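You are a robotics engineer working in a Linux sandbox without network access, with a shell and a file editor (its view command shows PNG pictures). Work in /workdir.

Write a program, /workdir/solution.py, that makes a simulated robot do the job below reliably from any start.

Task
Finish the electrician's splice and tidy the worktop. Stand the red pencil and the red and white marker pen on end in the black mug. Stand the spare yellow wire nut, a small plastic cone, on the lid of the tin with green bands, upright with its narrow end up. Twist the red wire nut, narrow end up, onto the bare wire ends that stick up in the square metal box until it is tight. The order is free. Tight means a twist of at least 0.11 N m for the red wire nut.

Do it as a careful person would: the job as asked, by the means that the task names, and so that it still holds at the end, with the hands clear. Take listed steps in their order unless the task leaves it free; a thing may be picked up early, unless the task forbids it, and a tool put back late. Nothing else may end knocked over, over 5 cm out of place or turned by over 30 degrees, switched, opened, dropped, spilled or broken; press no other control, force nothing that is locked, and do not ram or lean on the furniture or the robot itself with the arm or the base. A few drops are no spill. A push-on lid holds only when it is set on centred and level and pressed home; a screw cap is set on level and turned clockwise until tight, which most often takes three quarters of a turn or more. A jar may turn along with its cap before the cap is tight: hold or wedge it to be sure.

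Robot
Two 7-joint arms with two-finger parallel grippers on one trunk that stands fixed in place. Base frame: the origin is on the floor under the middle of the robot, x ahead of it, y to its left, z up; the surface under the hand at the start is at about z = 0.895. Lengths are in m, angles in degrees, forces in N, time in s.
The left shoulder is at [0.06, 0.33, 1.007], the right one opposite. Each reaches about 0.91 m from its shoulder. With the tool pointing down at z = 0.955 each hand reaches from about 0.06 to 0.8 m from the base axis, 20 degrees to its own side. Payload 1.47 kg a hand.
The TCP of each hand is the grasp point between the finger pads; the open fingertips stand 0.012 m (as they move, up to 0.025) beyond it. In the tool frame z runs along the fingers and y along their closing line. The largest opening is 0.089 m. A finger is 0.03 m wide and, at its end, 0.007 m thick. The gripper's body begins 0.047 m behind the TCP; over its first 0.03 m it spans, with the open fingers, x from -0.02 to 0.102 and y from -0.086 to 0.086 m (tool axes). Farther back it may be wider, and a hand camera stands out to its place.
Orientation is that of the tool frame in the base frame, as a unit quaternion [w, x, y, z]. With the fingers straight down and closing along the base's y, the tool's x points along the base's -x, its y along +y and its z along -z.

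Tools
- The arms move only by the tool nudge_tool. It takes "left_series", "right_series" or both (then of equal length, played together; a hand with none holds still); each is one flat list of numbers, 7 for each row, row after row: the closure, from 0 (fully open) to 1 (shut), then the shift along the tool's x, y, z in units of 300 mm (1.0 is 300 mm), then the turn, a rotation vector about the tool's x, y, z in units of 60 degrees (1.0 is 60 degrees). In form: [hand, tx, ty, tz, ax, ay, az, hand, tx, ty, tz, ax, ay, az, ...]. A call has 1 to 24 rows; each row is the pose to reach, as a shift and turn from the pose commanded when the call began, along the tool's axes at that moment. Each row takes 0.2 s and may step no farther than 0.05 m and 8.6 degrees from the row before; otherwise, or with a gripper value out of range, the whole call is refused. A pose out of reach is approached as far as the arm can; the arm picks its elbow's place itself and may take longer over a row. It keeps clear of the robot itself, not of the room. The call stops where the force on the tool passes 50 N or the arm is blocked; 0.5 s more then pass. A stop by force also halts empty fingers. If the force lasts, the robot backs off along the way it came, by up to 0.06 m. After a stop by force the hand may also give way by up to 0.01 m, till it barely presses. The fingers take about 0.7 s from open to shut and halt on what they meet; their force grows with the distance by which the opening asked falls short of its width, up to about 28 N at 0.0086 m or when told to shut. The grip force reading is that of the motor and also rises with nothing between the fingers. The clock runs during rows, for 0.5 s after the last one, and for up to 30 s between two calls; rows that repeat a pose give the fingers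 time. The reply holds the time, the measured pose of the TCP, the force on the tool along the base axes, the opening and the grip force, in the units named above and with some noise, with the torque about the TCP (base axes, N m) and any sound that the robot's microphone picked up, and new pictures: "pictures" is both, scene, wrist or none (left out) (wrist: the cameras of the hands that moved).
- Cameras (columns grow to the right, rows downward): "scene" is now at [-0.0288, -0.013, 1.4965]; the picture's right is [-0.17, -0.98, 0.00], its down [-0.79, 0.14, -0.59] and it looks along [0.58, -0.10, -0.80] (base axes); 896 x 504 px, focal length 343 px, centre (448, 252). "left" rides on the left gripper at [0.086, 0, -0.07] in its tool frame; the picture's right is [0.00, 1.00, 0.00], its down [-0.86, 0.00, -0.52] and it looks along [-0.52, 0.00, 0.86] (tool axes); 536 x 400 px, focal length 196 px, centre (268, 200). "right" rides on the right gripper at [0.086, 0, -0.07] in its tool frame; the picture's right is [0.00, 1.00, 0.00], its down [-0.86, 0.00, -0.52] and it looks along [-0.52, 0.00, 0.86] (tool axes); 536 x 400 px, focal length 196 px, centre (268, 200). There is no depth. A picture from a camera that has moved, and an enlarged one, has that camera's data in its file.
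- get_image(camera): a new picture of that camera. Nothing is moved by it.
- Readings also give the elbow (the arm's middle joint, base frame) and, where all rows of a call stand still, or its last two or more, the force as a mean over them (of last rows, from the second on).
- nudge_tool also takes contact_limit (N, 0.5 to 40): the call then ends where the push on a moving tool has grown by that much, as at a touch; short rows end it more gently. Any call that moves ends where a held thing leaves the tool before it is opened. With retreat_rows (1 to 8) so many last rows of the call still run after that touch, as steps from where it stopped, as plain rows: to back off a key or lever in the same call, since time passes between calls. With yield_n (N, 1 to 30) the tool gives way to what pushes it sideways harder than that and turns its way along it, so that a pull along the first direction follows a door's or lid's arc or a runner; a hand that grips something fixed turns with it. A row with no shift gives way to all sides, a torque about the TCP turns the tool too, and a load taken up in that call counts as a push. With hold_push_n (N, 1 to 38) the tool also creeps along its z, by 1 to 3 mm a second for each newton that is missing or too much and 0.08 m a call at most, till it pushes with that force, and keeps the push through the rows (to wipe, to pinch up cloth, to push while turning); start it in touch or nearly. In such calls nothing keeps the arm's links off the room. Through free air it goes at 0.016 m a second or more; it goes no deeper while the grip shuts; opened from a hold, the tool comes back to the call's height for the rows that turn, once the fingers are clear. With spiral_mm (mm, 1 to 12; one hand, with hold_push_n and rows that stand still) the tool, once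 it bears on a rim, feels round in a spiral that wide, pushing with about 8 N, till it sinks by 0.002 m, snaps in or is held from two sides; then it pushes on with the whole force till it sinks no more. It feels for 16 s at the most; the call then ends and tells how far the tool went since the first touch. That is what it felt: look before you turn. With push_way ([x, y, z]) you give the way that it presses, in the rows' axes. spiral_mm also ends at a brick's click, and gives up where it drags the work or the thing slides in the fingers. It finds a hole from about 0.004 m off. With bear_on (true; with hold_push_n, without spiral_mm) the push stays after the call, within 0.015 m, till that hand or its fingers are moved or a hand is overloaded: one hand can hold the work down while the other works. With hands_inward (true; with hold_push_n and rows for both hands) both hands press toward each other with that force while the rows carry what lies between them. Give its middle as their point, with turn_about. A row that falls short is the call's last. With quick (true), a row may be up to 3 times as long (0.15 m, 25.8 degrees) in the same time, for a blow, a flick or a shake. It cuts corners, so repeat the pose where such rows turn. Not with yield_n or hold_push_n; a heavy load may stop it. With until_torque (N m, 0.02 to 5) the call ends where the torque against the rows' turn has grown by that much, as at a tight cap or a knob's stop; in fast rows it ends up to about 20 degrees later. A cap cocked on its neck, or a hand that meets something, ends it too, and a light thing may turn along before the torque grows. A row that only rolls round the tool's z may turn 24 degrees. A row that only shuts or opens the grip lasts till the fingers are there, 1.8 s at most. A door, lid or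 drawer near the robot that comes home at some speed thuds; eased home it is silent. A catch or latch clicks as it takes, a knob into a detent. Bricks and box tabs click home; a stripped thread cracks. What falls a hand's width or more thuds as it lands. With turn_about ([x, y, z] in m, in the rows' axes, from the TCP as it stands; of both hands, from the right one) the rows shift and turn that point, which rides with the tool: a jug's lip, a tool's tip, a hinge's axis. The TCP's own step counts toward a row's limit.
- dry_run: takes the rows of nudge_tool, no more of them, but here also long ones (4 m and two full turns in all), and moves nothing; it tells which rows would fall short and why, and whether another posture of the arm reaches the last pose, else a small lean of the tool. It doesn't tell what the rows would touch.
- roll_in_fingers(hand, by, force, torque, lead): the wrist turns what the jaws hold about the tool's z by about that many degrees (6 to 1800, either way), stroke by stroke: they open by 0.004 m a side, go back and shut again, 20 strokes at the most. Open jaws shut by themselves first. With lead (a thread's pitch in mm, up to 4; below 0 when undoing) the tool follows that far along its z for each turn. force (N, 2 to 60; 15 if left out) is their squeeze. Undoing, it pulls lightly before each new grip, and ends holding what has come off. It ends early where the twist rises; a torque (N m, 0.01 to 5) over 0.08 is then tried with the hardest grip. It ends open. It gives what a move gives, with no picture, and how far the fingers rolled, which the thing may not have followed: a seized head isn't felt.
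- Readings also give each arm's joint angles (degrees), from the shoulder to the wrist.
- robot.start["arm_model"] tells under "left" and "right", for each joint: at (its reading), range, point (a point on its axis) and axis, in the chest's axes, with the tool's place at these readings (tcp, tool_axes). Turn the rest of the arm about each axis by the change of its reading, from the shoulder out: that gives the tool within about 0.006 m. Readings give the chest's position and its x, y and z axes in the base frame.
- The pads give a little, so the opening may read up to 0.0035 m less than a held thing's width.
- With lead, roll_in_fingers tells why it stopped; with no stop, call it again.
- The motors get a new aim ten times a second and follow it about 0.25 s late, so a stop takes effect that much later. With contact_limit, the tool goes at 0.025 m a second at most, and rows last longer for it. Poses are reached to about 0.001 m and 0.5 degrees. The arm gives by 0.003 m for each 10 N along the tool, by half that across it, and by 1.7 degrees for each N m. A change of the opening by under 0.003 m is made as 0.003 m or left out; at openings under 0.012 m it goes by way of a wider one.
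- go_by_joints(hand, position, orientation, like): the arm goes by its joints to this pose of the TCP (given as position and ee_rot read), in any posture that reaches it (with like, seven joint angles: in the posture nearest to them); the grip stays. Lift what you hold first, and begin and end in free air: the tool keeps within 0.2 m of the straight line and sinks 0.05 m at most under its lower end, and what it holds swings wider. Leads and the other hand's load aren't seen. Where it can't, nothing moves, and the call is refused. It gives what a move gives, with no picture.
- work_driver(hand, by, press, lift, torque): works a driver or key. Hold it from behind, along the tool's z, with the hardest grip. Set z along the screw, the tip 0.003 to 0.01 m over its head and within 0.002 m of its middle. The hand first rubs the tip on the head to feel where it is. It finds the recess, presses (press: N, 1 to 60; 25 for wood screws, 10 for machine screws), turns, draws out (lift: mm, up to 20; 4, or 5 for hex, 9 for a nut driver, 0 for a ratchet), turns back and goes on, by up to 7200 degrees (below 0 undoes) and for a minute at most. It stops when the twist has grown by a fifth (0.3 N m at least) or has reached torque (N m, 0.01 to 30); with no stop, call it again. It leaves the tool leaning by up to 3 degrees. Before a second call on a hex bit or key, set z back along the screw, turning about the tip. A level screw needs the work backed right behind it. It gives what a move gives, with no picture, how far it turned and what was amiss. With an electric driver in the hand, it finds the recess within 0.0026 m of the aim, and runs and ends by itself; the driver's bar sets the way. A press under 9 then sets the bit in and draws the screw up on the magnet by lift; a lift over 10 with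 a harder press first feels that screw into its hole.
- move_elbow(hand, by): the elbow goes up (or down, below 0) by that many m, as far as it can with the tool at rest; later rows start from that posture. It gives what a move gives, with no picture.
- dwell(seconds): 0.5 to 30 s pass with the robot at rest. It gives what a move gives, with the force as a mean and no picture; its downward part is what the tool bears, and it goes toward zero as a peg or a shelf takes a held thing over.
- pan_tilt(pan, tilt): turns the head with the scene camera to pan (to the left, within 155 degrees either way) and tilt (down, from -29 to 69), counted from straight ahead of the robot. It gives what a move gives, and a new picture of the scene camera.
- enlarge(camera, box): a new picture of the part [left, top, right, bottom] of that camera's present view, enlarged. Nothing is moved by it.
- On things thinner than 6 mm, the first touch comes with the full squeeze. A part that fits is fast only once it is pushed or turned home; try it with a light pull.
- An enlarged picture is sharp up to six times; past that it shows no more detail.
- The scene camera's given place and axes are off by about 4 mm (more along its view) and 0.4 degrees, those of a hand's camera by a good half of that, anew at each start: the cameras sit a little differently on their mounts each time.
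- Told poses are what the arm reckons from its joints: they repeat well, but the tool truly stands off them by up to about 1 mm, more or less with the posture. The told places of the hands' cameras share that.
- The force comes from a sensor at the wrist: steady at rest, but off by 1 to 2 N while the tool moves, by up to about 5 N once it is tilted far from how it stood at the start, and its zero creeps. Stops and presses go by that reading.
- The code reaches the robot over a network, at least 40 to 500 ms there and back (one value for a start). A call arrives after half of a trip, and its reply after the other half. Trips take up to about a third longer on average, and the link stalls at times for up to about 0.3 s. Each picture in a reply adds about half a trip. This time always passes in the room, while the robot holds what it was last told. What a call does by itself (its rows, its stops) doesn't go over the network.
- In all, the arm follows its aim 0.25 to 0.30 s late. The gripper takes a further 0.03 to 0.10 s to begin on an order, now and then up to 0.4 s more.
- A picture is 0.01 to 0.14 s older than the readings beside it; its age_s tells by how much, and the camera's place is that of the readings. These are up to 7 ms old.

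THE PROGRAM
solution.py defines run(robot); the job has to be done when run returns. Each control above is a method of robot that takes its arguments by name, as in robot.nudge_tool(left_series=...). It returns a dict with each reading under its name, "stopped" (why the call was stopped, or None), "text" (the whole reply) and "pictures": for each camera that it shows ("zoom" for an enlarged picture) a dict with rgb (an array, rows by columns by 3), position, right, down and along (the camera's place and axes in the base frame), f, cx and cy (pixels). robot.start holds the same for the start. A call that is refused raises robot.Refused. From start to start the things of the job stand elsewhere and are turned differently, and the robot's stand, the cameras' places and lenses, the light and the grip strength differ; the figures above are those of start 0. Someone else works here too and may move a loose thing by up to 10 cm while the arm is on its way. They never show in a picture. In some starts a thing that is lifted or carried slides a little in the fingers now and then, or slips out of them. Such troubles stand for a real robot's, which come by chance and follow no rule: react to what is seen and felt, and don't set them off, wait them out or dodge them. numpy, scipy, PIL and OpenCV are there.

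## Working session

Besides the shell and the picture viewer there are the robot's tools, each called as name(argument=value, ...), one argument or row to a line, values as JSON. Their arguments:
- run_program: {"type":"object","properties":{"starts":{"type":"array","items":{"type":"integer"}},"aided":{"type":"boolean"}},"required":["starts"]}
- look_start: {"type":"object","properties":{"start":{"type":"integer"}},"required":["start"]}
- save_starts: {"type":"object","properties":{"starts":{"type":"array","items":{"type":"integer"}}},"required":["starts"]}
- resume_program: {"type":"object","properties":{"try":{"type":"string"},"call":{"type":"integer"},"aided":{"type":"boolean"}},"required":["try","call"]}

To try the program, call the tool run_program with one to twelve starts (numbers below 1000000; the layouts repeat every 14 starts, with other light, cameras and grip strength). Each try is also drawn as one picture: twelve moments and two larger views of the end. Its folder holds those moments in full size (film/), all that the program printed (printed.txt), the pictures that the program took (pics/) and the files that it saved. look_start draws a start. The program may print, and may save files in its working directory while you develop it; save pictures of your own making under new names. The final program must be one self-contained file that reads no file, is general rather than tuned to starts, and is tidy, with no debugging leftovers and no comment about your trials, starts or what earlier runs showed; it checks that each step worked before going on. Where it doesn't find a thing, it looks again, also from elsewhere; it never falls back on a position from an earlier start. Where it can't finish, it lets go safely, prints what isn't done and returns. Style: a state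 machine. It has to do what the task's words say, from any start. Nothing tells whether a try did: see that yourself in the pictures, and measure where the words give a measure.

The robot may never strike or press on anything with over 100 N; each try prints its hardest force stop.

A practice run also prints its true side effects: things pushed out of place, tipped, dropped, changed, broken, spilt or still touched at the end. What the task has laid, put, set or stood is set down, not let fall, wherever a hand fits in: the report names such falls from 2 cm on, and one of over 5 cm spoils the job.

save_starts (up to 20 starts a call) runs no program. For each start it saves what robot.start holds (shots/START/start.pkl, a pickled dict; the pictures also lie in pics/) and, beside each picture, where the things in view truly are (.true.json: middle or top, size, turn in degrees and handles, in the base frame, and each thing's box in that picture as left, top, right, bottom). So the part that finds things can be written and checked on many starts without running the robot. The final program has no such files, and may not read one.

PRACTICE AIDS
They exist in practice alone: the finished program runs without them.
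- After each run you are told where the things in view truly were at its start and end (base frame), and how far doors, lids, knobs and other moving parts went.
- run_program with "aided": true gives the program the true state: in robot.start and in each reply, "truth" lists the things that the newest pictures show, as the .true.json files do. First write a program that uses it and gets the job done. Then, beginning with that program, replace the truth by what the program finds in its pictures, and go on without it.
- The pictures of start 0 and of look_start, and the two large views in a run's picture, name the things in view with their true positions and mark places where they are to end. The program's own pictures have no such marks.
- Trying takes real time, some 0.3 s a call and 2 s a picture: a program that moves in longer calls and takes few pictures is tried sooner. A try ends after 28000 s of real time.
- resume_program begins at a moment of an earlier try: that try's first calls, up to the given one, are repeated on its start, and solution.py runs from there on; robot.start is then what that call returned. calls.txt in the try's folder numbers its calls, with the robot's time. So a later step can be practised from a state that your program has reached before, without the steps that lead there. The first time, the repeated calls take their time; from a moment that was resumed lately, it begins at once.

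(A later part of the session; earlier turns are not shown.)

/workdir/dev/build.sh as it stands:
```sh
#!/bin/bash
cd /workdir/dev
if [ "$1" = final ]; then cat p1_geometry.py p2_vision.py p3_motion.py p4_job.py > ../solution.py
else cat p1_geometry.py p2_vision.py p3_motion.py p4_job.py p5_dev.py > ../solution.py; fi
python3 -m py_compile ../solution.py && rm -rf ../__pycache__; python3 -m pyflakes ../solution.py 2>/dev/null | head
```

```bash
cd /workdir; sed -n 300,600p dev/p4_job.py; cat dev/p5_dev.py
```

```text
        with contextlib.suppress(Trouble):
            if arm.load:
                arm.feel(UP * (TABLE - arm.pose.position[2]), 3.0, 0.004)
            self.let_go()
            arm.move(hover(arm.pose, 0.06))
            self.park(arm)
        return self.report

    def report(self):
        for name in self.PLACES:
            if name not in self.done:
                print(f"Not done: {self.UNDONE[name]}.")
        if len(self.done) == len(self.PLACES):
            print("The job is done.")

    # ---- moving

    def travel(self, arm, goal):
        """Takes a hand to a pose: straight if that is close by, else by a planned route."""
        self.make_way(arm)
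        if arm.miss(goal) > 0.012:
            for joints in self.planner.route(arm, goal):
                arm.swing(joints)
        if arm.miss(goal) > 0.0015:
            arm.move(goal)

    def make_way(self, arm):
        """Makes an arm the working one, and parks the other."""
        if arm is not self.arm:
            self.park(self.arm)
            self.arm = arm

    def park(self, arm):
        side = 1 if arm.side == "left" else -1
        spot = Pose.facing(-20.0 * side).shifted([0.3, 0.55 * side, 1.22])
        if arm.miss(spot) > 0.02:
            for joints in self.planner.route(arm, spot):
                arm.swing(joints)

    def leave(self):
        """Goes back out by the way that the hand came in."""
        goal, self.way_out = self.way_out, None
        self.arm.move(goal, 0.004)

    def let_go(self):
        arm = self.arm
        arm.open_to(2 * SIZES[self.piece][1] + 0.022)
        if arm.load:
            self.things[self.piece], arm.load = arm.load.carried(arm.pose), None

    def turn_back(self, start):
        """Turns the open hand back round the nut to where its strokes begin, at the height that it has reached."""
        arm = self.arm
        position = at_height(start.position, arm.pose.position[2])
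        back = (start.yaw - arm.pose.yaw + 90.0) % 360.0 - 90.0
        if back > 150:
            arm.head_for(Pose.facing(start.yaw - back / 2).shifted(position), arm.STEP)
        arm.move(Pose.facing(start.yaw).shifted(position), 0.0005)

    def draw_tight(self, idle):
        """Turns on in small steps, pressing the box down so that it stays, and tells whether the twist is enough."""
        twists = []
        while len(twists) < 7 and sum(t > self.ENOUGH for t in twists) < 2:
            self.arm.rows([(np.zeros(3), UP * 6.0)] * 3, hold_push_n=12)
            twists.append(self.arm.read("torque")[2] - idle)
        return max(twists) > self.TIGHT

    def holds(self, arm):
        low, high = self.WIDTHS[self.piece]
        return low < arm.width < high

    # ---- planning

    def require_reach(self, cost):
        if not np.isfinite(cost):
            self.detour = True
            raise Trouble(f"the {self.arm.side} hand can't bring it to its place")

    def delivery_cost(self, arm, grasp):
        if grasp.name in PENS:
            return self.planner.in_mug(arm, grasp, step=30)[0]
        if not grasp.was_upright:
            return np.inf
        return (self.planner.on_tin(arm, grasp) if self.place.name == "tin"
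                else self.planner.on_wire(arm, grasp, self.STROKE))[0]

    def choose_grasp(self, piece):
        """Picks the hand and grasp that get the piece to its place most easily, at once or by way of the table."""
        options = []
        for arm in self.arms.values():
            kinds = {round(g.pose.tilt): g for g in reversed(self.planner.grasps(arm, piece))}
            for grasp in kinds.values():
                options.append((grasp.cost + 1.5 * self.delivery_cost(arm, grasp), arm, grasp, False))
        if min([option[0] for option in options], default=np.inf) > 5:
            options += [(grasp.cost + 4 + self.setbacks[piece.name] + self.resting_place(arm, grasp)[0], arm, grasp, True)
                        for _, arm, grasp, _ in options]
        cost, arm, self.grasp, self.detour = min(options, key=lambda option: option[0], default=(np.inf,) * 4)
        if not np.isfinite(cost):
            raise Trouble("no hand can take it where it lies")
        self.make_way(arm)

    def resting_place(self, arm, grasp):
        """The cost and the pose that put a held thing down on bare wood, as near the middle as may be."""
        spots = grid(np.arange(0.38, 0.66, 0.03), np.arange(-0.3, 0.31, 0.03), [TABLE])
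        spread = apart(spots, np.array([0.48, 0.0, 0.0]))
        half = grasp.held.length / 2 + 0.025
        patch = grid(np.linspace(-half, half, 25), np.linspace(-0.04, 0.04, 11), [0.0])
        clutter = 1 - self.overview.shows(spots[:, None] + patch) + self.overview.shade_at("marked", spots[:, None] + patch)
        room = self.planner.gap(spots[:, None] + patch, self.planner.others(grasp.name))
        penalty = 8 * spread + 60 * clutter.mean(1) + 100 * np.maximum(0.0, 0.015 - room)
        options = [(self.planner.at_rest(arm, grasp, spots[i]), penalty[i]) for i in np.argsort(penalty)[:6]]
        return min(((cost + extra, pose) for (cost, pose), extra in options), key=lambda option: option[0])

    # ---- looking

    def remember(self, thing):
        """Takes a rough fit for the thing's place, unless it agrees with a closer look."""
        known = self.things.get(thing.name)
        if not (known and thing.name in self.seen_closely and apart(known.centre, thing.centre) < 0.014):
            self.things[thing.name] = thing
            self.seen_closely.discard(thing.name)

    def refresh(self, picture, names):
        """Notes where things stand now that a hand's camera happens to show well."""
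        for name in names:
            known = self.things.get(name)
            if known and known.centre[2] < TABLE + 0.02 and apart(known.centre, picture.position) < 0.3:
                found = find(picture, name, self.bench.around(known.centre, 0.13), self.planner.others())
                if found and found[0].score > SURE + 0.05 and picture.shows(outline(found[0])).all():
                    self.remember(found[0])

    def spots_for(self, name):
        """Where to look for a thing: where it was seen, behind what hides the table from the head, then all over."""
        spots = [t.centre for t in [self.things.get(name), *self.leads.get(name, [])[:3]] if t]
        spots += [self.overview.hit(self.overview.project((t.centre + 3 * t.top) / 4), TABLE)
                  for t in self.planner.others(name) if t.name in VESSELS]
        spread = grid([0.43, 0.66], np.arange(-0.5, 0.51, 0.25), [TABLE])
        spots += list(spread[np.argsort(apart(spread, spots[0] if spots else spread[0]))])
        return [spot for i, spot in enumerate(spots) if all(apart(spot, other) > 0.04 for other in spots[:i])]

    def look_for(self, name, again=False):
        """Finds a thing with a hand's camera and sees it from close by."""
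        slants = self.SLANTS.get(name, (0, 30))
        spots = self.spots_for(name)
        for spot, slant in [(spots[0], slants[again]), (spots[0], slants[not again])] + [(s, slants[0]) for s in spots[1:]]:
            for _ in range(3):
                thing = self.look_down(name, spot, slant)
                if thing is None or apart(thing.centre, spot) < 0.035:
                    break
                spot = thing.centre
            if thing:
                if name in self.head_saw and apart(thing.centre, self.head_saw[name]) < 0.018:
                    self.cameras.head_errors[name] = level(thing.centre - self.head_saw[name])
                self.things[name] = thing
                self.seen_closely.add(name)
                return thing
        self.setbacks[self.piece] += 2
        raise Trouble(f"the {name} is nowhere to be seen")

    def look_down(self, name, spot, slant):
        """Looks down on a spot and its surroundings; the thing, if it is surely there."""
        arms = [self.arm] if self.arm.load else self.arms.values()
        options = [(*self.planner.viewpoint(arm, spot, name, slant), arm) for arm in arms]
        _, pose, arm = min(options, key=lambda option: option[0] + 1.5 * (option[2] is not self.arm))
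        if pose is None:
            return None
        self.travel(arm, pose)
        picture = self.cameras.past_hand(arm.side, self.cameras.whole(arm.side))
        self.refresh(picture, [other for other in VESSELS + PENS + NUTS if other != name])
        for enlarged in (False, True):
            if enlarged:
                picture = self.close_view(arm.side, at_height(spot, TABLE), 0.13)
            leads = find(picture, name, self.bench.around(spot, 0.25), self.planner.others())
            for lead in sorted(leads, key=lambda t: apart(t.centre, spot) - t.score)[:3]:
                close = self.close_view(arm.side, outline(lead), 0.025)
                found = find(close, name, self.bench.around(lead.centre, 0.03), self.planner.others())
                if found and self.believes(found[0]):
                    return found[0]
        return None

    def believes(self, thing):
        """Whether a fit is good enough: a poorer one will do where the thing is known to be."""
        known = self.things.get(thing.name)
        return thing.score > (LIKELY if known and apart(known.centre, thing.centre) < 0.018 else SURE)

    def close_view(self, camera, points, margin):
        return self.cameras.past_hand(camera, self.cameras.close_up(camera, points, margin))

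    def look_at_place(self):
        """Finds the piece's place and notes what is in or on it; the piece, if it is there."""
        name = self.PLACES[self.piece]
        expected = {n for n in self.sent if self.PLACES[n] == name and not (self.arm.load and n == self.piece)}
        seen = {}
        for again in (False, True):
            place = self.look_for(name, again)
            if expected:
                picture = self.close_view(self.arm.side, [place.centre, place.top], 0.075)
                seen.update({n: t for n in expected - set(seen) if (t := self.piece_in(picture, n, place))})
            if expected == set(seen):
                break
        self.things.update(seen)
        return seen.get(self.piece)

    def piece_in(self, picture, name, place):
        """The fit of a piece in or on its place, or None."""
        if name in PENS:
            return find_in_mug(picture, name, place)
        if name == "red nut":
            return find_upright(picture, name, place.top - UP * WIRE_BARE, 0.012)
        return next(iter(find(picture, name, self.bench.around(place.centre, TIN_RADIUS), floor=place.top[2])), None)

    def is_placed(self, piece):
        return piece.upright and (piece.name != "yellow nut" or apart(piece.centre, self.place.centre) < 0.04)

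    def see_again(self, thing):
        """The thing as the working hand's camera now sees it, provided that it is still about where it was."""
        picture = self.cameras.close_up(self.arm.side, outline(thing), 0.02)
        guesses = [thing.shifted(shift) for shift in np.vstack([np.zeros(3), RING[::3] * 0.003, RING[::2] * 0.006])]
        seen = best_fits(picture, guesses, count=1)[0]
        if seen.score < SURE - 0.05 or abs(seen.ends - thing.ends).max() > 0.012:
            raise Trouble(f"the {thing.name} is no longer where it was")
        return seen

    def sight_twice(self, thing, pose_for):
        """Sees an upright thing from two opposite sides, so that the camera's own errors cancel."""
        arm, outward = self.arm, self.arm.model.outward(thing.centre)
        others = self.planner.others(self.piece, "box" if thing.centre[2] > TABLE + BOX_HEIGHT else None)
        pairs = [[pose_for(outward + twist - 180.0), pose_for(outward + twist)] for twist in (90, 60, 120, 30, 150)]
        centres = []
        for pose in min(pairs, key=lambda pair: max(self.planner.cost(arm, pair, arm.width, others), 1.5)):
            self.travel(arm, pose)
            centres.append(self.see_again(thing).centre)
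        return replace(thing, centre=np.mean(centres, 0))

    def sight_load(self):
        """How far toward its foot the held thing seems to be from where it is thought to be; infinite if unseen."""
        arm, pose = self.arm, self.arm.pose
        held, up = arm.load.carried(pose), pose.axes @ arm.load.up
        picture = self.cameras.close_up(arm.side, [*held.ends, held.centre - up * held.length * 0.8], 0.015)
        slide = slide_in_hand(picture, held, up)
        return np.inf if slide is None else slide

    def check_load(self):
        """Makes sure that the piece is still held, and follows it if it has slid."""
        load = self.arm.load
        if not self.holds(self.arm):
            raise Trouble("it is no longer in the fingers")
        slide = self.sight_load() - load.seen_at
        if 0.002 < abs(slide) < 0.025:
            load.held = load.held.shifted(-load.up * slide)

    def confirm_place(self, within):
        """Makes sure that neither the hand's nor the head camera shows the piece's place to have been moved."""
        place = self.place
        for camera in (self.arm.side, "scene"):
            picture = self.close_view(camera, [place.centre, place.top], place.radius + 0.11)
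            found = find(picture, place.name, self.bench.around(place.centre, 0.13), self.planner.others())
            if found and self.believes(found[0]):
                if apart(found[0].centre, place.centre) < within:
                    return
                self.remember(found[0])
                raise Trouble(f"the {place.name} has been moved")


def run(robot):
    Job(robot).run()


# ---- development wrapper: logs, records, guards
import pickle, time, traceback, builtins
NAMES={'pencil':'pencil','marker pen':'marker','yellow wire nut':'yellow nut','red wire nut':'red nut','enamel tin':'tin','junction box':'box','mug2':'mug'}
class Budget(Exception): pass
class Rec:
    def __init__(s,robot):
        s.r=robot; s.start=robot.start; s.Refused=robot.Refused; s.n=0; s.truth={}; s.pics=[]; s.tag=''; s.src='start'; s.last=robot.start; s.job=None; s.lines=[]; s.inhand=None; s.note(robot.start,'start')
    def log(s,*a):
        s.lines.append(f"[{s.n} t{s.last.get('t')}] "+' '.join(str(x) for x in a))
    def note(s,rep,name):
        if 't' in rep: s.last=dict(s.last,**rep)
        J=s.job
        for t in rep.get('truth',[]) or []:
            if t['name'] in NAMES:
                n=NAMES[t['name']]; old=s.truth.get(n); c=np.array(t.get('centre',t.get('top')))
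                held=J and J.arm.load and J.arm.load.name==n
                if old and not held and np.linalg.norm(c-np.array(old.get('centre',old.get('top'))))>0.004: s.log('  TRUTH moved',n,old.get('centre',old.get('top')),'->',c,t['yaw'],t.get('tilt'),'since',old['at'])
                s.truth[n]=dict(t,at=s.n)
                if held and (rep.get('pictures') or {}):
                    side=J.arm.side; P=Pose(np.array(s.last[side+'_position']),Rotation.from_quat(np.roll(s.last[side+'_ee_rot'],-1)).as_matrix())
                    ax=heading(t['yaw'])*np.cos(np.radians(t['tilt']))+UP*np.sin(np.radians(t['tilt']))
                    s.log('  TRUTH in hand',n,((P.to_tool(c)-J.arm.load.held.centre)*1000).round(1),'tilt',t['tilt'],'thought',round(np.degrees(np.arcsin(np.clip(J.arm.load.carried(P).axis[2],-1,1)))),'w',s.last[side+'_width'])
        for c,p in (rep.get('pictures') or {}).items():
            d={k:v for k,v in p.items() if k!='rgb'}; d['png']=cv2.imencode('.png',np.asarray(p['rgb'])[...,::-1])[1].tobytes()
            s.pics.append(dict(cam=c,src=getattr(s,'src',c),n=s.n,tag=s.tag,data=d,truth=dict(s.truth),things=J and {k:(t.centre,t.axis) for k,t in J.things.items()},read={k:v for k,v in s.last.items() if k.startswith(('left_','right_'))}))
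        if rep.get('stopped'): s.log('  stopped',name,str(rep['stopped'])[:85])
        for k in rep:
            if 'sound' in k or 'heard' in k: s.log('  SOUND',rep[k])
    def __getattr__(s,name):
        f=getattr(s.r,name)
        def g(**kw):
            if s.n>900: raise Budget()
            s.src=kw.get('camera','scene')
            try: rep=f(**kw)
            except s.Refused as ex: s.log('  REFUSED',name,ex,np.round(kw.get('like',0)),np.round(kw.get('position',0),3)); raise
            s.n+=1; s.note(rep,name); return rep
        return g
def run(robot):
    np.set_printoptions(precision=4,suppress=True,linewidth=200)
    rec=Rec(robot); job=Job(rec); rec.job=job
    def err(t):
        T=rec.truth.get('box' if t.name=='wire' else t.name)
        return '' if not T else f"err {((t.centre-np.array(T.get('centre',T.get('top'))))[:2]*1000).round(1)}"
    def fmt(v):
        if isinstance(v,Thing): return f"<{v.name} {v.centre.round(3)} ax {v.axis.round(2)} s{v.score:.2f} {err(v)}>"
        if isinstance(v,Pose): return f"<pose {v.position.round(3)} yaw {v.yaw:.0f} tilt {v.tilt:.0f}>"
        if isinstance(v,(tuple,list)): return '('+', '.join(fmt(x) for x in v)+')'
        return f'{v:.4f}' if isinstance(v,float) else str(v)
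    def wrapm(name,state):
        f=getattr(job,name)
        def g(*a,**k):
            if state: rec.tag=name+' '+job.piece; rec.log('STATE',name,job.piece,job.arm.side,'q',job.arm.joints.round().astype(int))
            else: old=rec.tag; rec.tag=old+'/'+name
            try: r=f(*a,**k)
            except Trouble as e:
                if state: rec.log('TROUBLE',e)
                raise
            finally:
                if not state: rec.tag=old
            if name=='survey': rec.log('  things',*[fmt(t) for t in job.things.values()])
            if name=='choose_grasp': r_=(job.arm.side,job.grasp.pose,float(job.grasp.cost),job.detour); rec.log('  grasp',fmt(r_))
            elif not state: rec.log('  ',name,fmt(r))
            return r
        setattr(job,name,g)
    for n in 'survey locate approach grip carry seat regrip twist set_on_tin put_in_mug set_down check recover finish give_up report'.split(): wrapm(n,True)
    for n in 'look_down look_at_place see_again sight_twice sight_load confirm_place choose_grasp draw_tight'.split(): wrapm(n,False)
    for arm in job.arms.values():
        def feel(*a,_f=arm.feel,_arm=arm,**k):
            r=_f(*a,**k); rec.log('   feel',r,'foot',_arm.load and _arm.pose.to_base(_arm.load.foot),fmt(_arm.pose)); return r
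        arm.feel=feel
        def rows(r,_f=arm.rows,_arm=arm,**k):
            out=_f(r,**k)
            if 'hold_push_n' in k: rec.log('   push',fmt(_arm.pose),'z',_arm.pose.position[2],'tz',_arm.read('torque')[2])
            return out
        arm.rows=rows
    global best_fits
    _bf=best_fits
    def best_fits(*a,**k):
        r=_bf(*a,**k)
        if r and (any(w in rec.tag for w in('see_again','sight_load')) or r[0].name in PENS and r[0].centre[2]>TABLE+0.03): rec.log('      fit',fmt(r[0]))
        return r
    global find
    _f=find
    def find(*a,**k):
        r=_f(*a,**k)
        if any(w in rec.tag for w in('confirm','finish')): rec.log('      find',rec.src,fmt(r[:2]))
        return r
    try: job.run()
    except Budget: print('BUDGET'); rec.log('BUDGET')
    except Exception: print(traceback.format_exc()[-700:]); rec.log(traceback.format_exc())
    finally:
        open('log.txt','w').write('\n'.join(rec.lines)+'\n'); pickle.dump(rec.pics,open('rec.pkl','wb'))
```

```bash
cd /workdir; dev/build.sh; cat dev/sm.py; cat dev/t_b.py; cat dev/lg.sh; cat dev/t_n.py; nproc
```

```text
import sys,re,glob,numpy as np
for d in sorted(glob.glob(f'/workdir/runs/{sys.argv[1]}_start*'),key=lambda d:int(d.split('start')[1])):
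    L=open(d+'/log.txt').read().split('\n'); ev=[]; prev=None
    for l in L:
        n=l.split(' ')[0][1:]
        if 'TROUBLE' in l: ev.append(n+':'+re.sub(r'the (left|right) \w+ was stopped: stopped[^:]*: ','',l.split('TROUBLE ')[1])[:42])
        if 'REFUSED' in l or 'SOUND' in l or 'BUDGET' in l or 'Traceback' in l: ev.append(n+':'+l.split(']',1)[1].strip()[:110])
        if 'STATE set_down' in l or 'STATE regrip' in l: ev.append(n+':'+l.split('STATE ')[1].split(' q')[0])
        if 'look_down None' in l: ev.append(n+':miss')
        m=re.search(r'TRUTH moved (.*?) \[(.*?)\] -> \[(.*?)\]',l)
        if m:
            a,b=(np.array(x.replace(',',' ').split(),float) for x in m.groups()[1:])
            if not(a[2]>0.96 and m[1] in('marker','pencil')): ev.append(f"{n}:MOVED {m[1]} {np.linalg.norm(a-b)*1000:.0f}")
        if 'STATE grip' in l: prev=None
        m=re.search(r'TRUTH in hand (.*?) \[(.*?)\]',l)
        if m:
            v=np.array(m[2].split(),float)
            if prev is not None and np.linalg.norm(v-prev)>2.5: ev.append(f"{n}:SLID {m[1]} {(v-prev).round()}")
            prev=v
    print(d.split('/')[-1],L[-2].split(']')[0],'; '.join(ev)[:int(sys.argv[2]) if len(sys.argv)>2 else 600])
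from common import *
from t_s import survey_pic
import collections
out=collections.defaultdict(list)
def judge(key,r,F,T):
    good=[f for f in F if apart(f.centre,T.centre)<0.02]; bad=[f for f in F if apart(f.centre,T.centre)>0.035]
    g=max(good,key=lambda f:f.score,default=None); b=max(bad,key=lambda f:f.score,default=None)
    out[key].append((r,g.score if g else 0,apart(g.centre,T.centre)*1000 if g else 99,b.score if b else 0))
def first(R,name): return true_thing(name,[e for e in R if name in e['truth']][0]['truth'][name])
for run in sys.argv[1:]:
    R=load(run); r=int(run.split('start')[1]); known=[]
    Ps=[Picture.of(pic(R[i])) for i in (4,5,6)] if run.startswith('009') else [survey_pic(R,0)[0]]
    FR=front_edge(Ps[len(Ps)//2]); print(FR,end=" ")
    for name in VESSELS+PENS+NUTS:
        F=[f for P in Ps for f in find(P,name,Area(FR),known)]
        if F: known.append(max(F,key=lambda f:f.score))
        judge('head '+name,r,F,first(R,name))
    for e in R:
        w=e['tag'].split(' ',1)
        if w[0]=='look':
            P=picture(e)
            for name in VESSELS+(w[1],)*(w[1] not in VESSELS):
                T=true_thing(name,e['truth'][name])
                if P.shows(outline(T)).all() and (name==w[1] or name=='tin' and apart(P.position,T.centre)<.3): judge(('zoom ' if e['cam']=='zoom' else 'hand ')+name,r,find(P,name,Area(FR,T.centre,.25),[true_thing(n,e["truth"][n]) for n in VESSELS]),T)
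for k in sorted(out):
    a=np.array(out[k],float); print(k); print('  run  ',*['%3d'%v for v in a[:,0]]); print('  score',*['%3d'%v for v in a[:,1]*100]); print('  bad  ',*['%3d'%v for v in a[:,3]*100]); print('  err  ',*['%3d'%v for v in a[:,2]])
#!/bin/bash
# lg.sh run from to [exclude-regex]
awk -v a=$2 -v b=$3 '{n=substr($1,2)+0; if(n>=a&&n<=b) print}' /workdir/runs/$1/log.txt | grep -v "${4:-push <\|sight_load\|see_again\|changed by as much\|  things}" | sed 's/ t[0-9.]*\]/]/; s/  */ /g; s/the commanded pose.*//' | cut -c1-${W:-170}
from common import *
# t_n.py run:n,n,n ...   shows pictures by call number
items=[]
for a in sys.argv[1:]:
    r,ns=a.split(':'); R=load(r); ns=[int(n) for n in ns.split(',')]
    for e in R:
        if e['n'] in ns:
            P=picture(e); im=(P.rgb*(0.6+0.4*P.masks[0][...,None])).astype(np.uint8)
            items.append((im,f"{r[4:]} {e['n']} {e['src']} {e['tag'][:30]}"))
show(items,'/workdir/v/v.png',cols=4,w=400)
2
```

run_program(
  starts=[18,6,7,8,9,10,11,12,13],
  aided=true,
)

```text
start 18: the program ran to its end; ended at 322 s after 218 calls; force stops 0; side effects: none; picture: runs/012_start18/film.png
truly, at the start (base frame, m): pencil middle [0.664, -0.017, 0.899], turned 76.0 degrees; mug2 top [0.687, 0.521, 0.902], turned -148.0 degrees; marker pen middle [0.662, 0.306, 0.904], turned -89.0 degrees; yellow wire nut middle [0.557, 0.042, 0.908], turned 16.0 degrees; enamel tin middle [0.551, -0.132, 0.955], turned 113.0 degrees; junction box middle [0.517, 0.253, 0.925], turned 90.0 degrees; red wire nut middle [0.57, 0.1, 0.908], turned 180.0 degrees
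truly, at the end (base frame, m): pencil middle [0.676, 0.54, 0.988], turned 149.0 degrees; mug2 top [0.687, 0.521, 0.902], turned -148.0 degrees; marker pen middle [0.698, 0.508, 0.967], turned -51.0 degrees; yellow wire nut middle [0.55, -0.13, 1.028], turned 1.0 degrees; enamel tin middle [0.551, -0.132, 0.955], turned 113.0 degrees; junction box middle [0.517, 0.252, 0.925], turned 91.0 degrees; red wire nut middle [0.517, 0.252, 0.97], turned 139.0 degrees
truly, parts that move: flat battery release tab slides from 0 (shut) to 2 (open) mm: -0 at the start, -0 to -0 on the way, -0 at the end; peninsula end upper drawer slides from 0 (shut) to 434 (open) mm: 0 at the start, 0 to 0 on the way, 0 at the end; driver battery release tab slides from 0 (shut) to 2 (open) mm: -0 at the start, -0 to -0 on the way, -0 at the end; peninsula middle first door turns from 0 (shut) to 100 (open) degrees: 0 at the start, 0 to 0 on the way, 0 at the end; impact driver direction slider slides from 0 (shut) to 8 (open) mm: 0 at the start, 0 to 0 on the way, 0 at the end; first hinge screw slides from 0 (shut) to 13 (open) mm: 0 at the start, 0 to 0 on the way, 0 at the end; second hinge screw slides from 0 (shut) to 13 (open) mm: 0 at the start, 0 to 0 on the way, 0 at the end; charged battery release tab slides from 0 (shut) to 2 (open) mm: -0 at the start, -0 to -0 on the way, -0 at the end
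The job is done.

start 6: the program ran to its end; ended at 388 s after 278 calls; force stops 0; side effects: none; picture: runs/012_start6/film.png
truly, at the start (base frame, m): pencil middle [0.603, -0.181, 0.899], turned -1.0 degrees; mug2 top [0.459, 0.295, 0.902], turned -16.0 degrees; marker pen middle [0.643, 0.073, 0.904], turned -151.0 degrees; yellow wire nut middle [0.658, -0.287, 0.908], turned 122.0 degrees; enamel tin middle [0.525, -0.305, 0.955], turned 105.0 degrees; junction box middle [0.65, 0.19, 0.925], turned 180.0 degrees; spare mug middle [0.476, 0.29, 0.942], turned -16.0 degrees; red wire nut middle [0.52, 0.15, 0.908], turned 180.0 degrees; long driver bit middle [0.685, -0.05, 0.898], turned -92.0 degrees; brass knob middle [0.7, -0.23, 0.91], turned 180.0 degrees
truly, at the end (base frame, m): pencil middle [0.478, 0.29, 0.973], turned 144.0 degrees; mug2 top [0.459, 0.295, 0.902], turned -16.0 degrees; marker pen middle [0.445, 0.286, 0.968], turned -139.0 degrees; yellow wire nut middle [0.524, -0.307, 1.028], turned 160.0 degrees; enamel tin middle [0.525, -0.305, 0.955], turned 105.0 degrees; junction box middle [0.652, 0.189, 0.925], turned 178.0 degrees; spare mug middle [0.476, 0.29, 0.942], turned -16.0 degrees
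truly, parts that move: driver battery release tab slides from 0 (shut) to 2 (open) mm: -0 at the start, -0 to -0 on the way, -0 at the end; drill battery release tab slides from 0 (shut) to 2 (open) mm: -0 at the start, -0 to -0 on the way, -0 at the end; cordless drill direction slider slides from 0 (shut) to 8 (open) mm: 0 at the start, 0 to 0 on the way, 0 at the end; cordless drill trigger slides from 0 (shut) to 8 (open) mm: -0 at the start, -0 to -0 on the way, -0 at the end; impact driver direction slider slides from 0 (shut) to 8 (open) mm: 0 at the start, 0 to 0 on the way, 0 at the end; peninsula end upper drawer slides from 0 (shut) to 434 (open) mm: 0 at the start, 0 to 0 on the way, 0 at the end; flat battery release tab slides from 0 (shut) to 2 (open) mm: -0 at the start, -0 to -0 on the way, -0 at the end; fourth hinge screw slides from 0 (shut) to 13 (open) mm: 13 at the start, 13 to 13 on the way, 13 at the end
yellow nut: the yellow nut is no longer where it was
marker: the mug has been moved
The job is done.

start 7: the program ran to its end; ended at 382 s after 250 calls; force stops 0; side effects: none; picture: runs/012_start7/film.png
truly, at the start (base frame, m): pencil middle [0.516, -0.097, 0.899], turned -28.0 degrees; mug2 top [0.658, 0.488, 0.902], turned -100.0 degrees; marker pen middle [0.545, 0.335, 0.904], turned -2.0 degrees; yellow wire nut middle [0.466, -0.386, 0.908], turned -100.0 degrees; enamel tin middle [0.624, -0.236, 0.955], turned 59.0 degrees; junction box middle [0.509, 0.195, 0.925], turned -87.0 degrees; red wire nut middle [0.57, 0.05, 0.908], turned 180.0 degrees
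truly, at the end (base frame, m): pencil middle [0.65, 0.472, 0.973], turned 74.0 degrees; mug2 top [0.658, 0.488, 0.902], turned -100.0 degrees; marker pen middle [0.664, 0.472, 0.968], turned 99.0 degrees; yellow wire nut middle [0.624, -0.231, 1.028], turned -84.0 degrees; enamel tin middle [0.624, -0.236, 0.955], turned 59.0 degrees; junction box middle [0.509, 0.196, 0.925], turned -85.0 degrees
truly, parts that move: peninsula end upper drawer slides from 0 (shut) to 434 (open) mm: 0 at the start, 0 to 0 on the way, 0 at the end; peninsula middle second door turns from 0 (shut) to 100 (open) degrees: 0 at the start, 0 to 0 on the way, 0 at the end; driver battery release tab slides from 0 (shut) to 2 (open) mm: -0 at the start, -0 to -0 on the way, -0 at the end; impact driver direction slider slides from 0 (shut) to 8 (open) mm: 0 at the start, 0 to 0 on the way, 0 at the end; second hinge screw slides from 0 (shut) to 13 (open) mm: 0 at the start, 0 to 0 on the way, 0 at the end; third hinge screw slides from 0 (shut) to 13 (open) mm: 13 at the start, 13 to 13 on the way, 13 at the end; first hinge screw slides from 0 (shut) to 13 (open) mm: 0 at the start, 0 to 0 on the way, 0 at the end; flat battery release tab slides from 0 (shut) to 2 (open) mm: -0 at the start, -0 to -0 on the way, -0 at the end
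marker: the marker is no longer where it was
The job is done.

start 8: the program ran to its end; ended at 390 s after 268 calls; force stops 0; side effects: none; picture: runs/012_start8/film.png
truly, at the start (base frame, m): pencil middle [0.622, -0.062, 0.899], turned 95.0 degrees; mug2 top [0.541, 0.333, 0.902], turned 83.0 degrees; marker pen middle [0.681, 0.431, 0.904], turned 76.0 degrees; yellow wire nut middle [0.578, -0.089, 0.908], turned -166.0 degrees; enamel tin middle [0.511, -0.265, 0.955], turned 107.0 degrees; junction box middle [0.672, 0.135, 0.925], turned 91.0 degrees; red wire nut middle [0.57, 0.1, 0.908], turned 180.0 degrees; spare mug middle [0.543, 0.351, 0.942], turned 83.0 degrees
truly, at the end (base frame, m): pencil middle [0.527, 0.348, 0.975], turned 157.0 degrees; mug2 top [0.541, 0.333, 0.902], turned 83.0 degrees; marker pen middle [0.541, 0.328, 0.97], turned 69.0 degrees; yellow wire nut middle [0.512, -0.264, 1.028], turned -157.0 degrees; enamel tin middle [0.511, -0.265, 0.955], turned 107.0 degrees; junction box middle [0.671, 0.131, 0.925], turned 94.0 degrees; spare mug middle [0.543, 0.351, 0.942], turned 83.0 degrees
truly, parts that move: flat battery release tab slides from 0 (shut) to 2 (open) mm: -0 at the start, -0 to -0 on the way, -0 at the end; peninsula end upper drawer slides from 0 (shut) to 434 (open) mm: 0 at the start, 0 to 0 on the way, 0 at the end; driver battery release tab slides from 0 (shut) to 2 (open) mm: -0 at the start, -0 to -0 on the way, -0 at the end; peninsula middle first door turns from 0 (shut) to 100 (open) degrees: 0 at the start, 0 to 0 on the way, 0 at the end; impact driver direction slider slides from 0 (shut) to 8 (open) mm: 0 at the start, 0 to 0 on the way, 0 at the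 end
red nut: it did not slip over the wire ends
marker: the marker is no longer where it was
The job is done.

start 9: the program ran to its end; ended at 363 s after 248 calls; force stops 0; side effects: none; picture: runs/012_start9/film.png
truly, at the start (base frame, m): pencil middle [0.618, -0.221, 0.899], turned 71.0 degrees; mug2 top [0.504, 0.34, 0.902], turned -14.0 degrees; marker pen middle [0.458, 0.177, 0.904], turned -5.0 degrees; yellow wire nut middle [0.555, -0.361, 0.908], turned 101.0 degrees; enamel tin middle [0.457, -0.365, 0.955], turned -136.0 degrees; junction box middle [0.627, 0.093, 0.925], turned -115.0 degrees; red wire nut middle [0.52, 0.1, 0.908], turned 180.0 degrees; spare mug middle [0.522, 0.335, 0.942], turned -14.0 degrees
truly, at the end (base frame, m): pencil middle [0.473, 0.334, 0.986], turned 35.0 degrees; mug2 top [0.504, 0.34, 0.902], turned -14.0 degrees; marker pen middle [0.508, 0.356, 0.967], turned -100.0 degrees; yellow wire nut middle [0.459, -0.365, 1.028], turned 33.0 degrees; enamel tin middle [0.457, -0.365, 0.955], turned -136.0 degrees; junction box middle [0.629, 0.094, 0.925], turned -119.0 degrees; spare mug middle [0.521, 0.335, 0.942], turned -14.0 degrees
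truly, parts that move: flat battery release tab slides from 0 (shut) to 2 (open) mm: -0 at the start, -0 to -0 on the way, -0 at the end; peninsula end upper drawer slides from 0 (shut) to 434 (open) mm: 0 at the start, 0 to 0 on the way, 0 at the end; driver battery release tab slides from 0 (shut) to 2 (open) mm: -0 at the start, -0 to -0 on the way, -0 at the end; impact driver direction slider slides from 0 (shut) to 8 (open) mm: 0 at the start, 0 to 0 on the way, 0 at the end; cordless drill direction slider slides from 0 (shut) to 8 (open) mm: 0 at the start, 0 to 0 on the way, 0 at the end
marker: the right hand was stopped: stopped in row 4 (right hand): the held thing left the tool; the commanded pose is now the measured one
The job is done.

start 10: the program ran to its end; ended at 324 s after 227 calls; force stops 0; side effects: none; picture: runs/012_start10/film.png
truly, at the start (base frame, m): pencil middle [0.564, -0.107, 0.899], turned 91.0 degrees; mug2 top [0.639, 0.269, 0.902], turned 87.0 degrees; marker pen middle [0.52, 0.25, 0.904], turned 72.0 degrees; yellow wire nut middle [0.45, -0.338, 0.908], turned -170.0 degrees; enamel tin middle [0.553, -0.305, 0.955], turned -93.0 degrees; junction box middle [0.653, 0.098, 0.925], turned -112.0 degrees; red wire nut middle [0.52, 0.1, 0.908], turned 180.0 degrees; spare mug middle [0.64, 0.287, 0.942], turned 87.0 degrees; long driver bit middle [0.685, -0.1, 0.898], turned -92.0 degrees; brass knob middle [0.7, -0.28, 0.91], turned 180.0 degrees
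truly, at the end (base frame, m): pencil middle [0.656, 0.273, 0.988], turned 18.0 degrees; mug2 top [0.639, 0.269, 0.902], turned 87.0 degrees; marker pen middle [0.642, 0.252, 0.967], turned 100.0 degrees; yellow wire nut middle [0.551, -0.304, 1.028], turned -49.0 degrees; enamel tin middle [0.553, -0.305, 0.955], turned -93.0 degrees; junction box middle [0.653, 0.098, 0.925], turned -113.0 degrees
truly, parts that move: peninsula end upper drawer slides from 0 (shut) to 434 (open) mm: 0 at the start, 0 to 0 on the way, 0 at the end; flat battery release tab slides from 0 (shut) to 2 (open) mm: -0 at the start, -0 to -0 on the way, -0 at the end; peninsula middle second door turns from 0 (shut) to 100 (open) degrees: 0 at the start, 0 to 0 on the way, 0 at the end; driver battery release tab slides from 0 (shut) to 2 (open) mm: -0 at the start, -0 to -0 on the way, -0 at the end; impact driver direction slider slides from 0 (shut) to 8 (open) mm: 0 at the start, 0 to 0 on the way, 0 at the end; cordless drill direction slider slides from 0 (shut) to 8 (open) mm: 0 at the start, 0 to 0 on the way, 0 at the end; fourth hinge screw slides from 0 (shut) to 13 (open) mm: 13 at the start, 13 to 13 on the way, 13 at the end; peninsula middle first door turns from 0 (shut) to 100 (open) degrees: 0 at the start, 0 to 0 on the way, 0 at the end
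The job is done.

start 11: the program ran to its end; ended at 498 s after 383 calls; force stops 0; side effects: none; picture: runs/012_start11/film.png
truly, at the start (base frame, m): pencil middle [0.372, 0.111, 0.899], turned -72.0 degrees; mug2 top [0.554, 0.521, 0.902], turned -150.0 degrees; marker pen middle [0.488, 0.346, 0.904], turned 134.0 degrees; yellow wire nut middle [0.632, -0.165, 0.908], turned 114.0 degrees; enamel tin middle [0.634, -0.333, 0.955], turned -15.0 degrees; junction box middle [0.55, 0.141, 0.925], turned -169.0 degrees; red wire nut middle [0.47, 0.15, 0.908], turned 180.0 degrees; long driver bit middle [0.635, -0.05, 0.898], turned -92.0 degrees; spare mug middle [0.539, 0.512, 0.942], turned -150.0 degrees; brass knob middle [0.65, -0.23, 0.91], turned 180.0 degrees
truly, at the end (base frame, m): pencil middle [0.56, 0.5, 0.975], turned -42.0 degrees; mug2 top [0.554, 0.521, 0.902], turned -150.0 degrees; marker pen middle [0.547, 0.535, 0.967], turned -60.0 degrees; yellow wire nut middle [0.634, -0.332, 1.028], turned 82.0 degrees; enamel tin middle [0.634, -0.333, 0.955], turned -15.0 degrees; junction box middle [0.552, 0.14, 0.925], turned -168.0 degrees; spare mug middle [0.539, 0.512, 0.942], turned -150.0 degrees
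truly, parts that move: flat battery release tab slides from 0 (shut) to 2 (open) mm: -0 at the start, -0 to -0 on the way, -0 at the end; peninsula end upper drawer slides from 0 (shut) to 434 (open) mm: 0 at the start, 0 to 0 on the way, 0 at the end; driver battery release tab slides from 0 (shut) to 2 (open) mm: -0 at the start, -0 to -0 on the way, -0 at the end; impact driver direction slider slides from 0 (shut) to 8 (open) mm: 0 at the start, 0 to 0 on the way, 0 at the end; third hinge screw slides from 0 (shut) to 13 (open) mm: 13 at the start, 13 to 13 on the way, 13 at the end; second hinge screw slides from 0 (shut) to 13 (open) mm: 0 at the start, 0 to 0 on the way, 0 at the end; fourth hinge screw slides from 0 (shut) to 13 (open) mm: 13 at the start, 13 to 13 on the way, 13 at the end; impact driver trigger slides from 0 (shut) to 8 (open) mm: -0 at the start, -0 to -0 on the way, -0 at the end
red nut: it does not sit in the fingers as planned
red nut: it does not sit in the fingers as planned
red nut: it does not sit in the fingers as planned
red nut: it does not sit in the fingers as planned
yellow nut: the yellow nut is no longer where it was
The job is done.

start 12: the program ran to its end; ended at 351 s after 261 calls; force stops 0; side effects: none; picture: runs/012_start12/film.png
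truly, at the start (base frame, m): pencil middle [0.476, 0.187, 0.899], turned 86.0 degrees; mug2 top [0.587, 0.27, 0.902], turned 86.0 degrees; marker pen middle [0.554, 0.467, 0.904], turned -41.0 degrees; yellow wire nut middle [0.522, -0.215, 0.908], turned 76.0 degrees; enamel tin middle [0.559, -0.359, 0.955], turned -69.0 degrees; junction box middle [0.621, 0.151, 0.925], turned -164.0 degrees; red wire nut middle [0.52, 0.15, 0.908], turned 180.0 degrees; spare mug middle [0.588, 0.288, 0.942], turned 86.0 degrees
truly, at the end (base frame, m): pencil middle [0.597, 0.286, 0.973], turned -105.0 degrees; mug2 top [0.587, 0.27, 0.902], turned 86.0 degrees; marker pen middle [0.584, 0.288, 0.968], turned -80.0 degrees; yellow wire nut middle [0.56, -0.357, 1.028], turned 62.0 degrees; enamel tin middle [0.559, -0.359, 0.955], turned -69.0 degrees; junction box middle [0.621, 0.151, 0.925], turned -164.0 degrees
truly, parts that move: driver battery release tab slides from 0 (shut) to 2 (open) mm: -0 at the start, -0 to -0 on the way, -0 at the end; drill battery release tab slides from 0 (shut) to 2 (open) mm: -0 at the start, -0 to -0 on the way, -0 at the end; peninsula fastener upper drawer slides from 0 (shut) to 434 (open) mm: 0 at the start, 0 to 0 on the way, 0 at the end; cordless drill direction slider slides from 0 (shut) to 8 (open) mm: 0 at the start, 0 to 0 on the way, 0 at the end; cordless drill trigger slides from 0 (shut) to 8 (open) mm: -0 at the start, -0 to -0 on the way, -0 at the end; impact driver direction slider slides from 0 (shut) to 8 (open) mm: 0 at the start, 0 to 0 on the way, 0 at the end; impact driver trigger slides from 0 (shut) to 8 (open) mm: -0 at the start, -0 to -0 on the way, -0 at the end; peninsula end upper drawer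 slides from 0 (shut) to 434 (open) mm: 0 at the start, 0 to 0 on the way, 0 at the end
marker: the left hand was stopped: stopped in row 4 (left hand): the held thing left the tool; the commanded pose is now the measured one
The job is done.

start 13: the program ran to its end; ended at 303 s after 217 calls; force stops 0; side effects: none; picture: runs/012_start13/film.png
truly, at the start (base frame, m): pencil middle [0.568, -0.082, 0.899], turned 28.0 degrees; mug2 top [0.566, 0.254, 0.902], turned -164.0 degrees; marker pen middle [0.519, 0.43, 0.904], turned 163.0 degrees; yellow wire nut middle [0.425, -0.116, 0.908], turned 62.0 degrees; enamel tin middle [0.538, -0.241, 0.955], turned -4.0 degrees; junction box middle [0.659, 0.122, 0.925], turned 179.0 degrees; red wire nut middle [0.52, 0.1, 0.908], turned 180.0 degrees; spare mug middle [0.549, 0.249, 0.942], turned -164.0 degrees; long driver bit middle [0.685, -0.1, 0.898], turned -92.0 degrees
truly, at the end (base frame, m): pencil middle [0.594, 0.242, 0.987], turned 144.0 degrees; mug2 top [0.566, 0.254, 0.902], turned -164.0 degrees; marker pen middle [0.566, 0.271, 0.968], turned 96.0 degrees; yellow wire nut middle [0.537, -0.242, 1.028], turned 49.0 degrees; enamel tin middle [0.538, -0.241, 0.955], turned -4.0 degrees; junction box middle [0.66, 0.122, 0.925], turned 179.0 degrees
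truly, parts that move: flat battery release tab slides from 0 (shut) to 2 (open) mm: -0 at the start, -0 to -0 on the way, -0 at the end; peninsula end upper drawer slides from 0 (shut) to 434 (open) mm: 0 at the start, 0 to 0 on the way, 0 at the end; peninsula middle first door turns from 0 (shut) to 100 (open) degrees: 0 at the start, 0 to 0 on the way, 0 at the end; driver battery release tab slides from 0 (shut) to 2 (open) mm: -0 at the start, -0 to -0 on the way, -0 at the end; fourth hinge screw slides from 0 (shut) to 13 (open) mm: 13 at the start, 13 to 13 on the way, 13 at the end; third hinge screw slides from 0 (shut) to 13 (open) mm: 13 at the start, 13 to 13 on the way, 13 at the end; peninsula end second drawer slides from 0 (shut) to 434 (open) mm: 0 at the start, 0 to 0 on the way, 0 at the end
The job is done.
```

```bash
cd /workdir; python3 dev/sm.py 012 900; grep -h "draw_tight\|push <" runs/012_start*/log.txt | grep -B3 draw_tight | sed 's/.*tz/tz/; s/.*draw_tight/DT/' | tr '\n' ' ' | cut -c1-1500
```

```text
012_start6 [278 t387.3 17:miss; 25:miss; 59:SLID red nut [0. 0. 3.]; 119:MOVED yellow nut 57; 120:MOVED yellow nut 5; 120:the yellow nut is no longer where it was; 121:MOVED yellow nut 9; 208:the mug has been moved
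012_start7 [250 t379.9 150:MOVED marker 13; 151:MOVED marker 66; 151:the marker is no longer where it was
012_start8 [268 t388.3 38:SLID red nut [-0.  0.  3.]; 51:it did not slip over the wire ends; 55:SLID red nut [-0.  0.  5.]; 64:SLID red nut [-0. -1. -6.]; 67:SLID red nut [-1.  1.  3.]; 74:SLID red nut [ 0.  0. -6.]; 177:MOVED marker 86; 178:the marker is no longer where it was; 204:SLID marker [-2. -1.  3.]; 209:SLID marker [2. 1. 3.]; 210:SLID marker [4. 0. 4.]
012_start9 [246 t361.4 156:the held thing left the tool; the commande; 186:REFUSED go_by_joints it found no way there; nothing moved [ 54.  38.  -4.  50.  36.  46. 138.] [0.494 0.333 1.; 223:REFUSED go_by_joints it found no way there; nothing moved [  76.   45.  -22.   34.  -33.   57. -126.] [0.464 0
012_start10 [227 t323.1 
012_start11 [383 t497.1 37:it does not sit in the fingers as planned; 72:it does not sit in the fingers as planned; 107:it does not sit in the fingers as planned; 142:it does not sit in the fingers as planned; 249:MOVED yellow nut 57; 250:MOVED yellow nut 6; 250:the yellow nut is no longer where it was; 251:MOVED yellow nut 33
012_start12 [261 t350.3 15:miss; 23:miss; 175:the held thing left the tool; the commande; 209:SLID marker [-3.  0.  2.]; 210:SLID marker [2. 0. 3.]
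012_start13 [217 t301.7 
012_start18 [218 t321.1 
tz 0.18 tz 0.12 tz 0.24 DT True -- tz 0.12 tz 0.16 tz 0.32 DT True -- tz 0.19 tz 0.17 tz 0.26 DT True -- tz 0.2 tz 0.16 tz 0.22 DT True -- tz 0.15 tz 0.17 tz 0.2 DT True -- tz -0.09 tz 0.25 tz 0.23 DT True -- tz 0.16 tz 0.28 tz 0.24 DT True -- tz 0.12 tz 0.2 tz 0.2 DT True -- tz -0.1 tz 0.25 tz 0.24 DT True 
```

```bash
cd /workdir; W=200 dev/lg.sh 012_start11 25 40 'push <'; W=200 dev/lg.sh 012_start11 170 200 'push <'; cd dev; python3 t_n.py 012_start11:36,71,176,177 012_start8:33,34,38,47,48,49,50,55
```

```text
[28] fit <red nut [0.47 0.146 0.908] ax [0. 0. 1.] s0.80 err [ 0.4 -3.6]>
[28] see_again <red nut [0.47 0.146 0.908] ax [0. 0. 1.] s0.80 err [ 0.4 -3.6]>
[28] sight_twice <red nut [0.471 0.149 0.908] ax [0. 0. 1.] s0.72 err [ 0.8 -1.2]>
[30] STATE grip red nut left q [ 18 -4 6 121 0 63 38]
[36] TRUTH in hand red nut [-0.6 -0.6 0.7] tilt 1 thought 90 w 0.0158
[36] sight_load inf
[37] TROUBLE it does not sit in the fingers as planned
[37] STATE recover red nut left q [ 18 -1 6 125 0 56 38]
[38] STATE survey red nut left q [ 18 -4 6 121 1 63 38]
[173] STATE grip red nut left q [ 24 -4 0 121 0 63 -141]
[179] TRUTH in hand red nut [-0.6 1.1 -0.2] tilt 0 thought 90 w 0.0158
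[179] sight_load -0.0055
[180] STATE carry red nut left q [ 24 -4 0 121 0 63 -141]
[181] TRUTH in hand red nut [ 0.1 0.5 -0.4] tilt 0 thought 90 w 0.0158
[181] sight_load -0.0060
[181] STATE seat red nut left q [ 24 -4 0 121 0 63 -141]
[184] TRUTH in hand red nut [-0.5 -0.6 0. ] tilt 15 thought 75 w 0.0158
[185] TRUTH in hand red nut [-0.5 -0.6 0. ] tilt 15 thought 75 w 0.0158
[185] look_down <box [0.549 0.14 0.895] ax [0.98 0.2 0. ] s0.92 err [-0.8 -0.8]>
[187] TRUTH in hand red nut [-1.2 0.5 -0.2] tilt 0 thought 90 w 0.0158
[187] fit <wire [0.551 0.142 0.963] ax [0. 0. 1.] s0.93 err [1.5 0.8]>
[187] see_again <wire [0.551 0.142 0.963] ax [0. 0. 1.] s0.93 err [1.5 0.8]>
[192] TRUTH in hand red nut [ 0.5 -0.4 0.2] tilt 0 thought 90 w 0.0158
[192] fit <wire [0.55 0.137 0.963] ax [0. 0. 1.] s0.89 err [ 0.4 -3.5]>
[192] see_again <wire [0.55 0.137 0.963] ax [0. 0. 1.] s0.89 err [ 0.4 -3.5]>
[192] sight_twice <wire [0.551 0.14 0.963] ax [0. 0. 1.] s0.00 err [ 0.9 -1.4]>
[194] TRUTH in hand red nut [ 0.6 -0.3 -0.1] tilt 0 thought 90 w 0.0158
[194] sight_load -0.0030
[195] TRUTH in hand red nut [ 0.6 -0.3 -2.6] tilt 0 thought 90 w 0.0158
[195] fit <wire [0.55 0.138 0.963] ax [0. 0. 1.] s0.90 err [ 0.3 -3.3]>
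[195] see_again <wire [0.55 0.138 0.963] ax [0. 0. 1.] s0.90 err [ 0.3 -3.3]>
[200] stopped nudge_tool stopped in row 9 (left hand): the force on the tool changed by as much as was asked; 
[200] feel True foot [0.5516 0.1393 0.9605] <pose [0.552 0.139 0.992] yaw 69 tilt 0>
[200] STATE twist red nut left q [ 24 10 -3 100 1 69 90]
```

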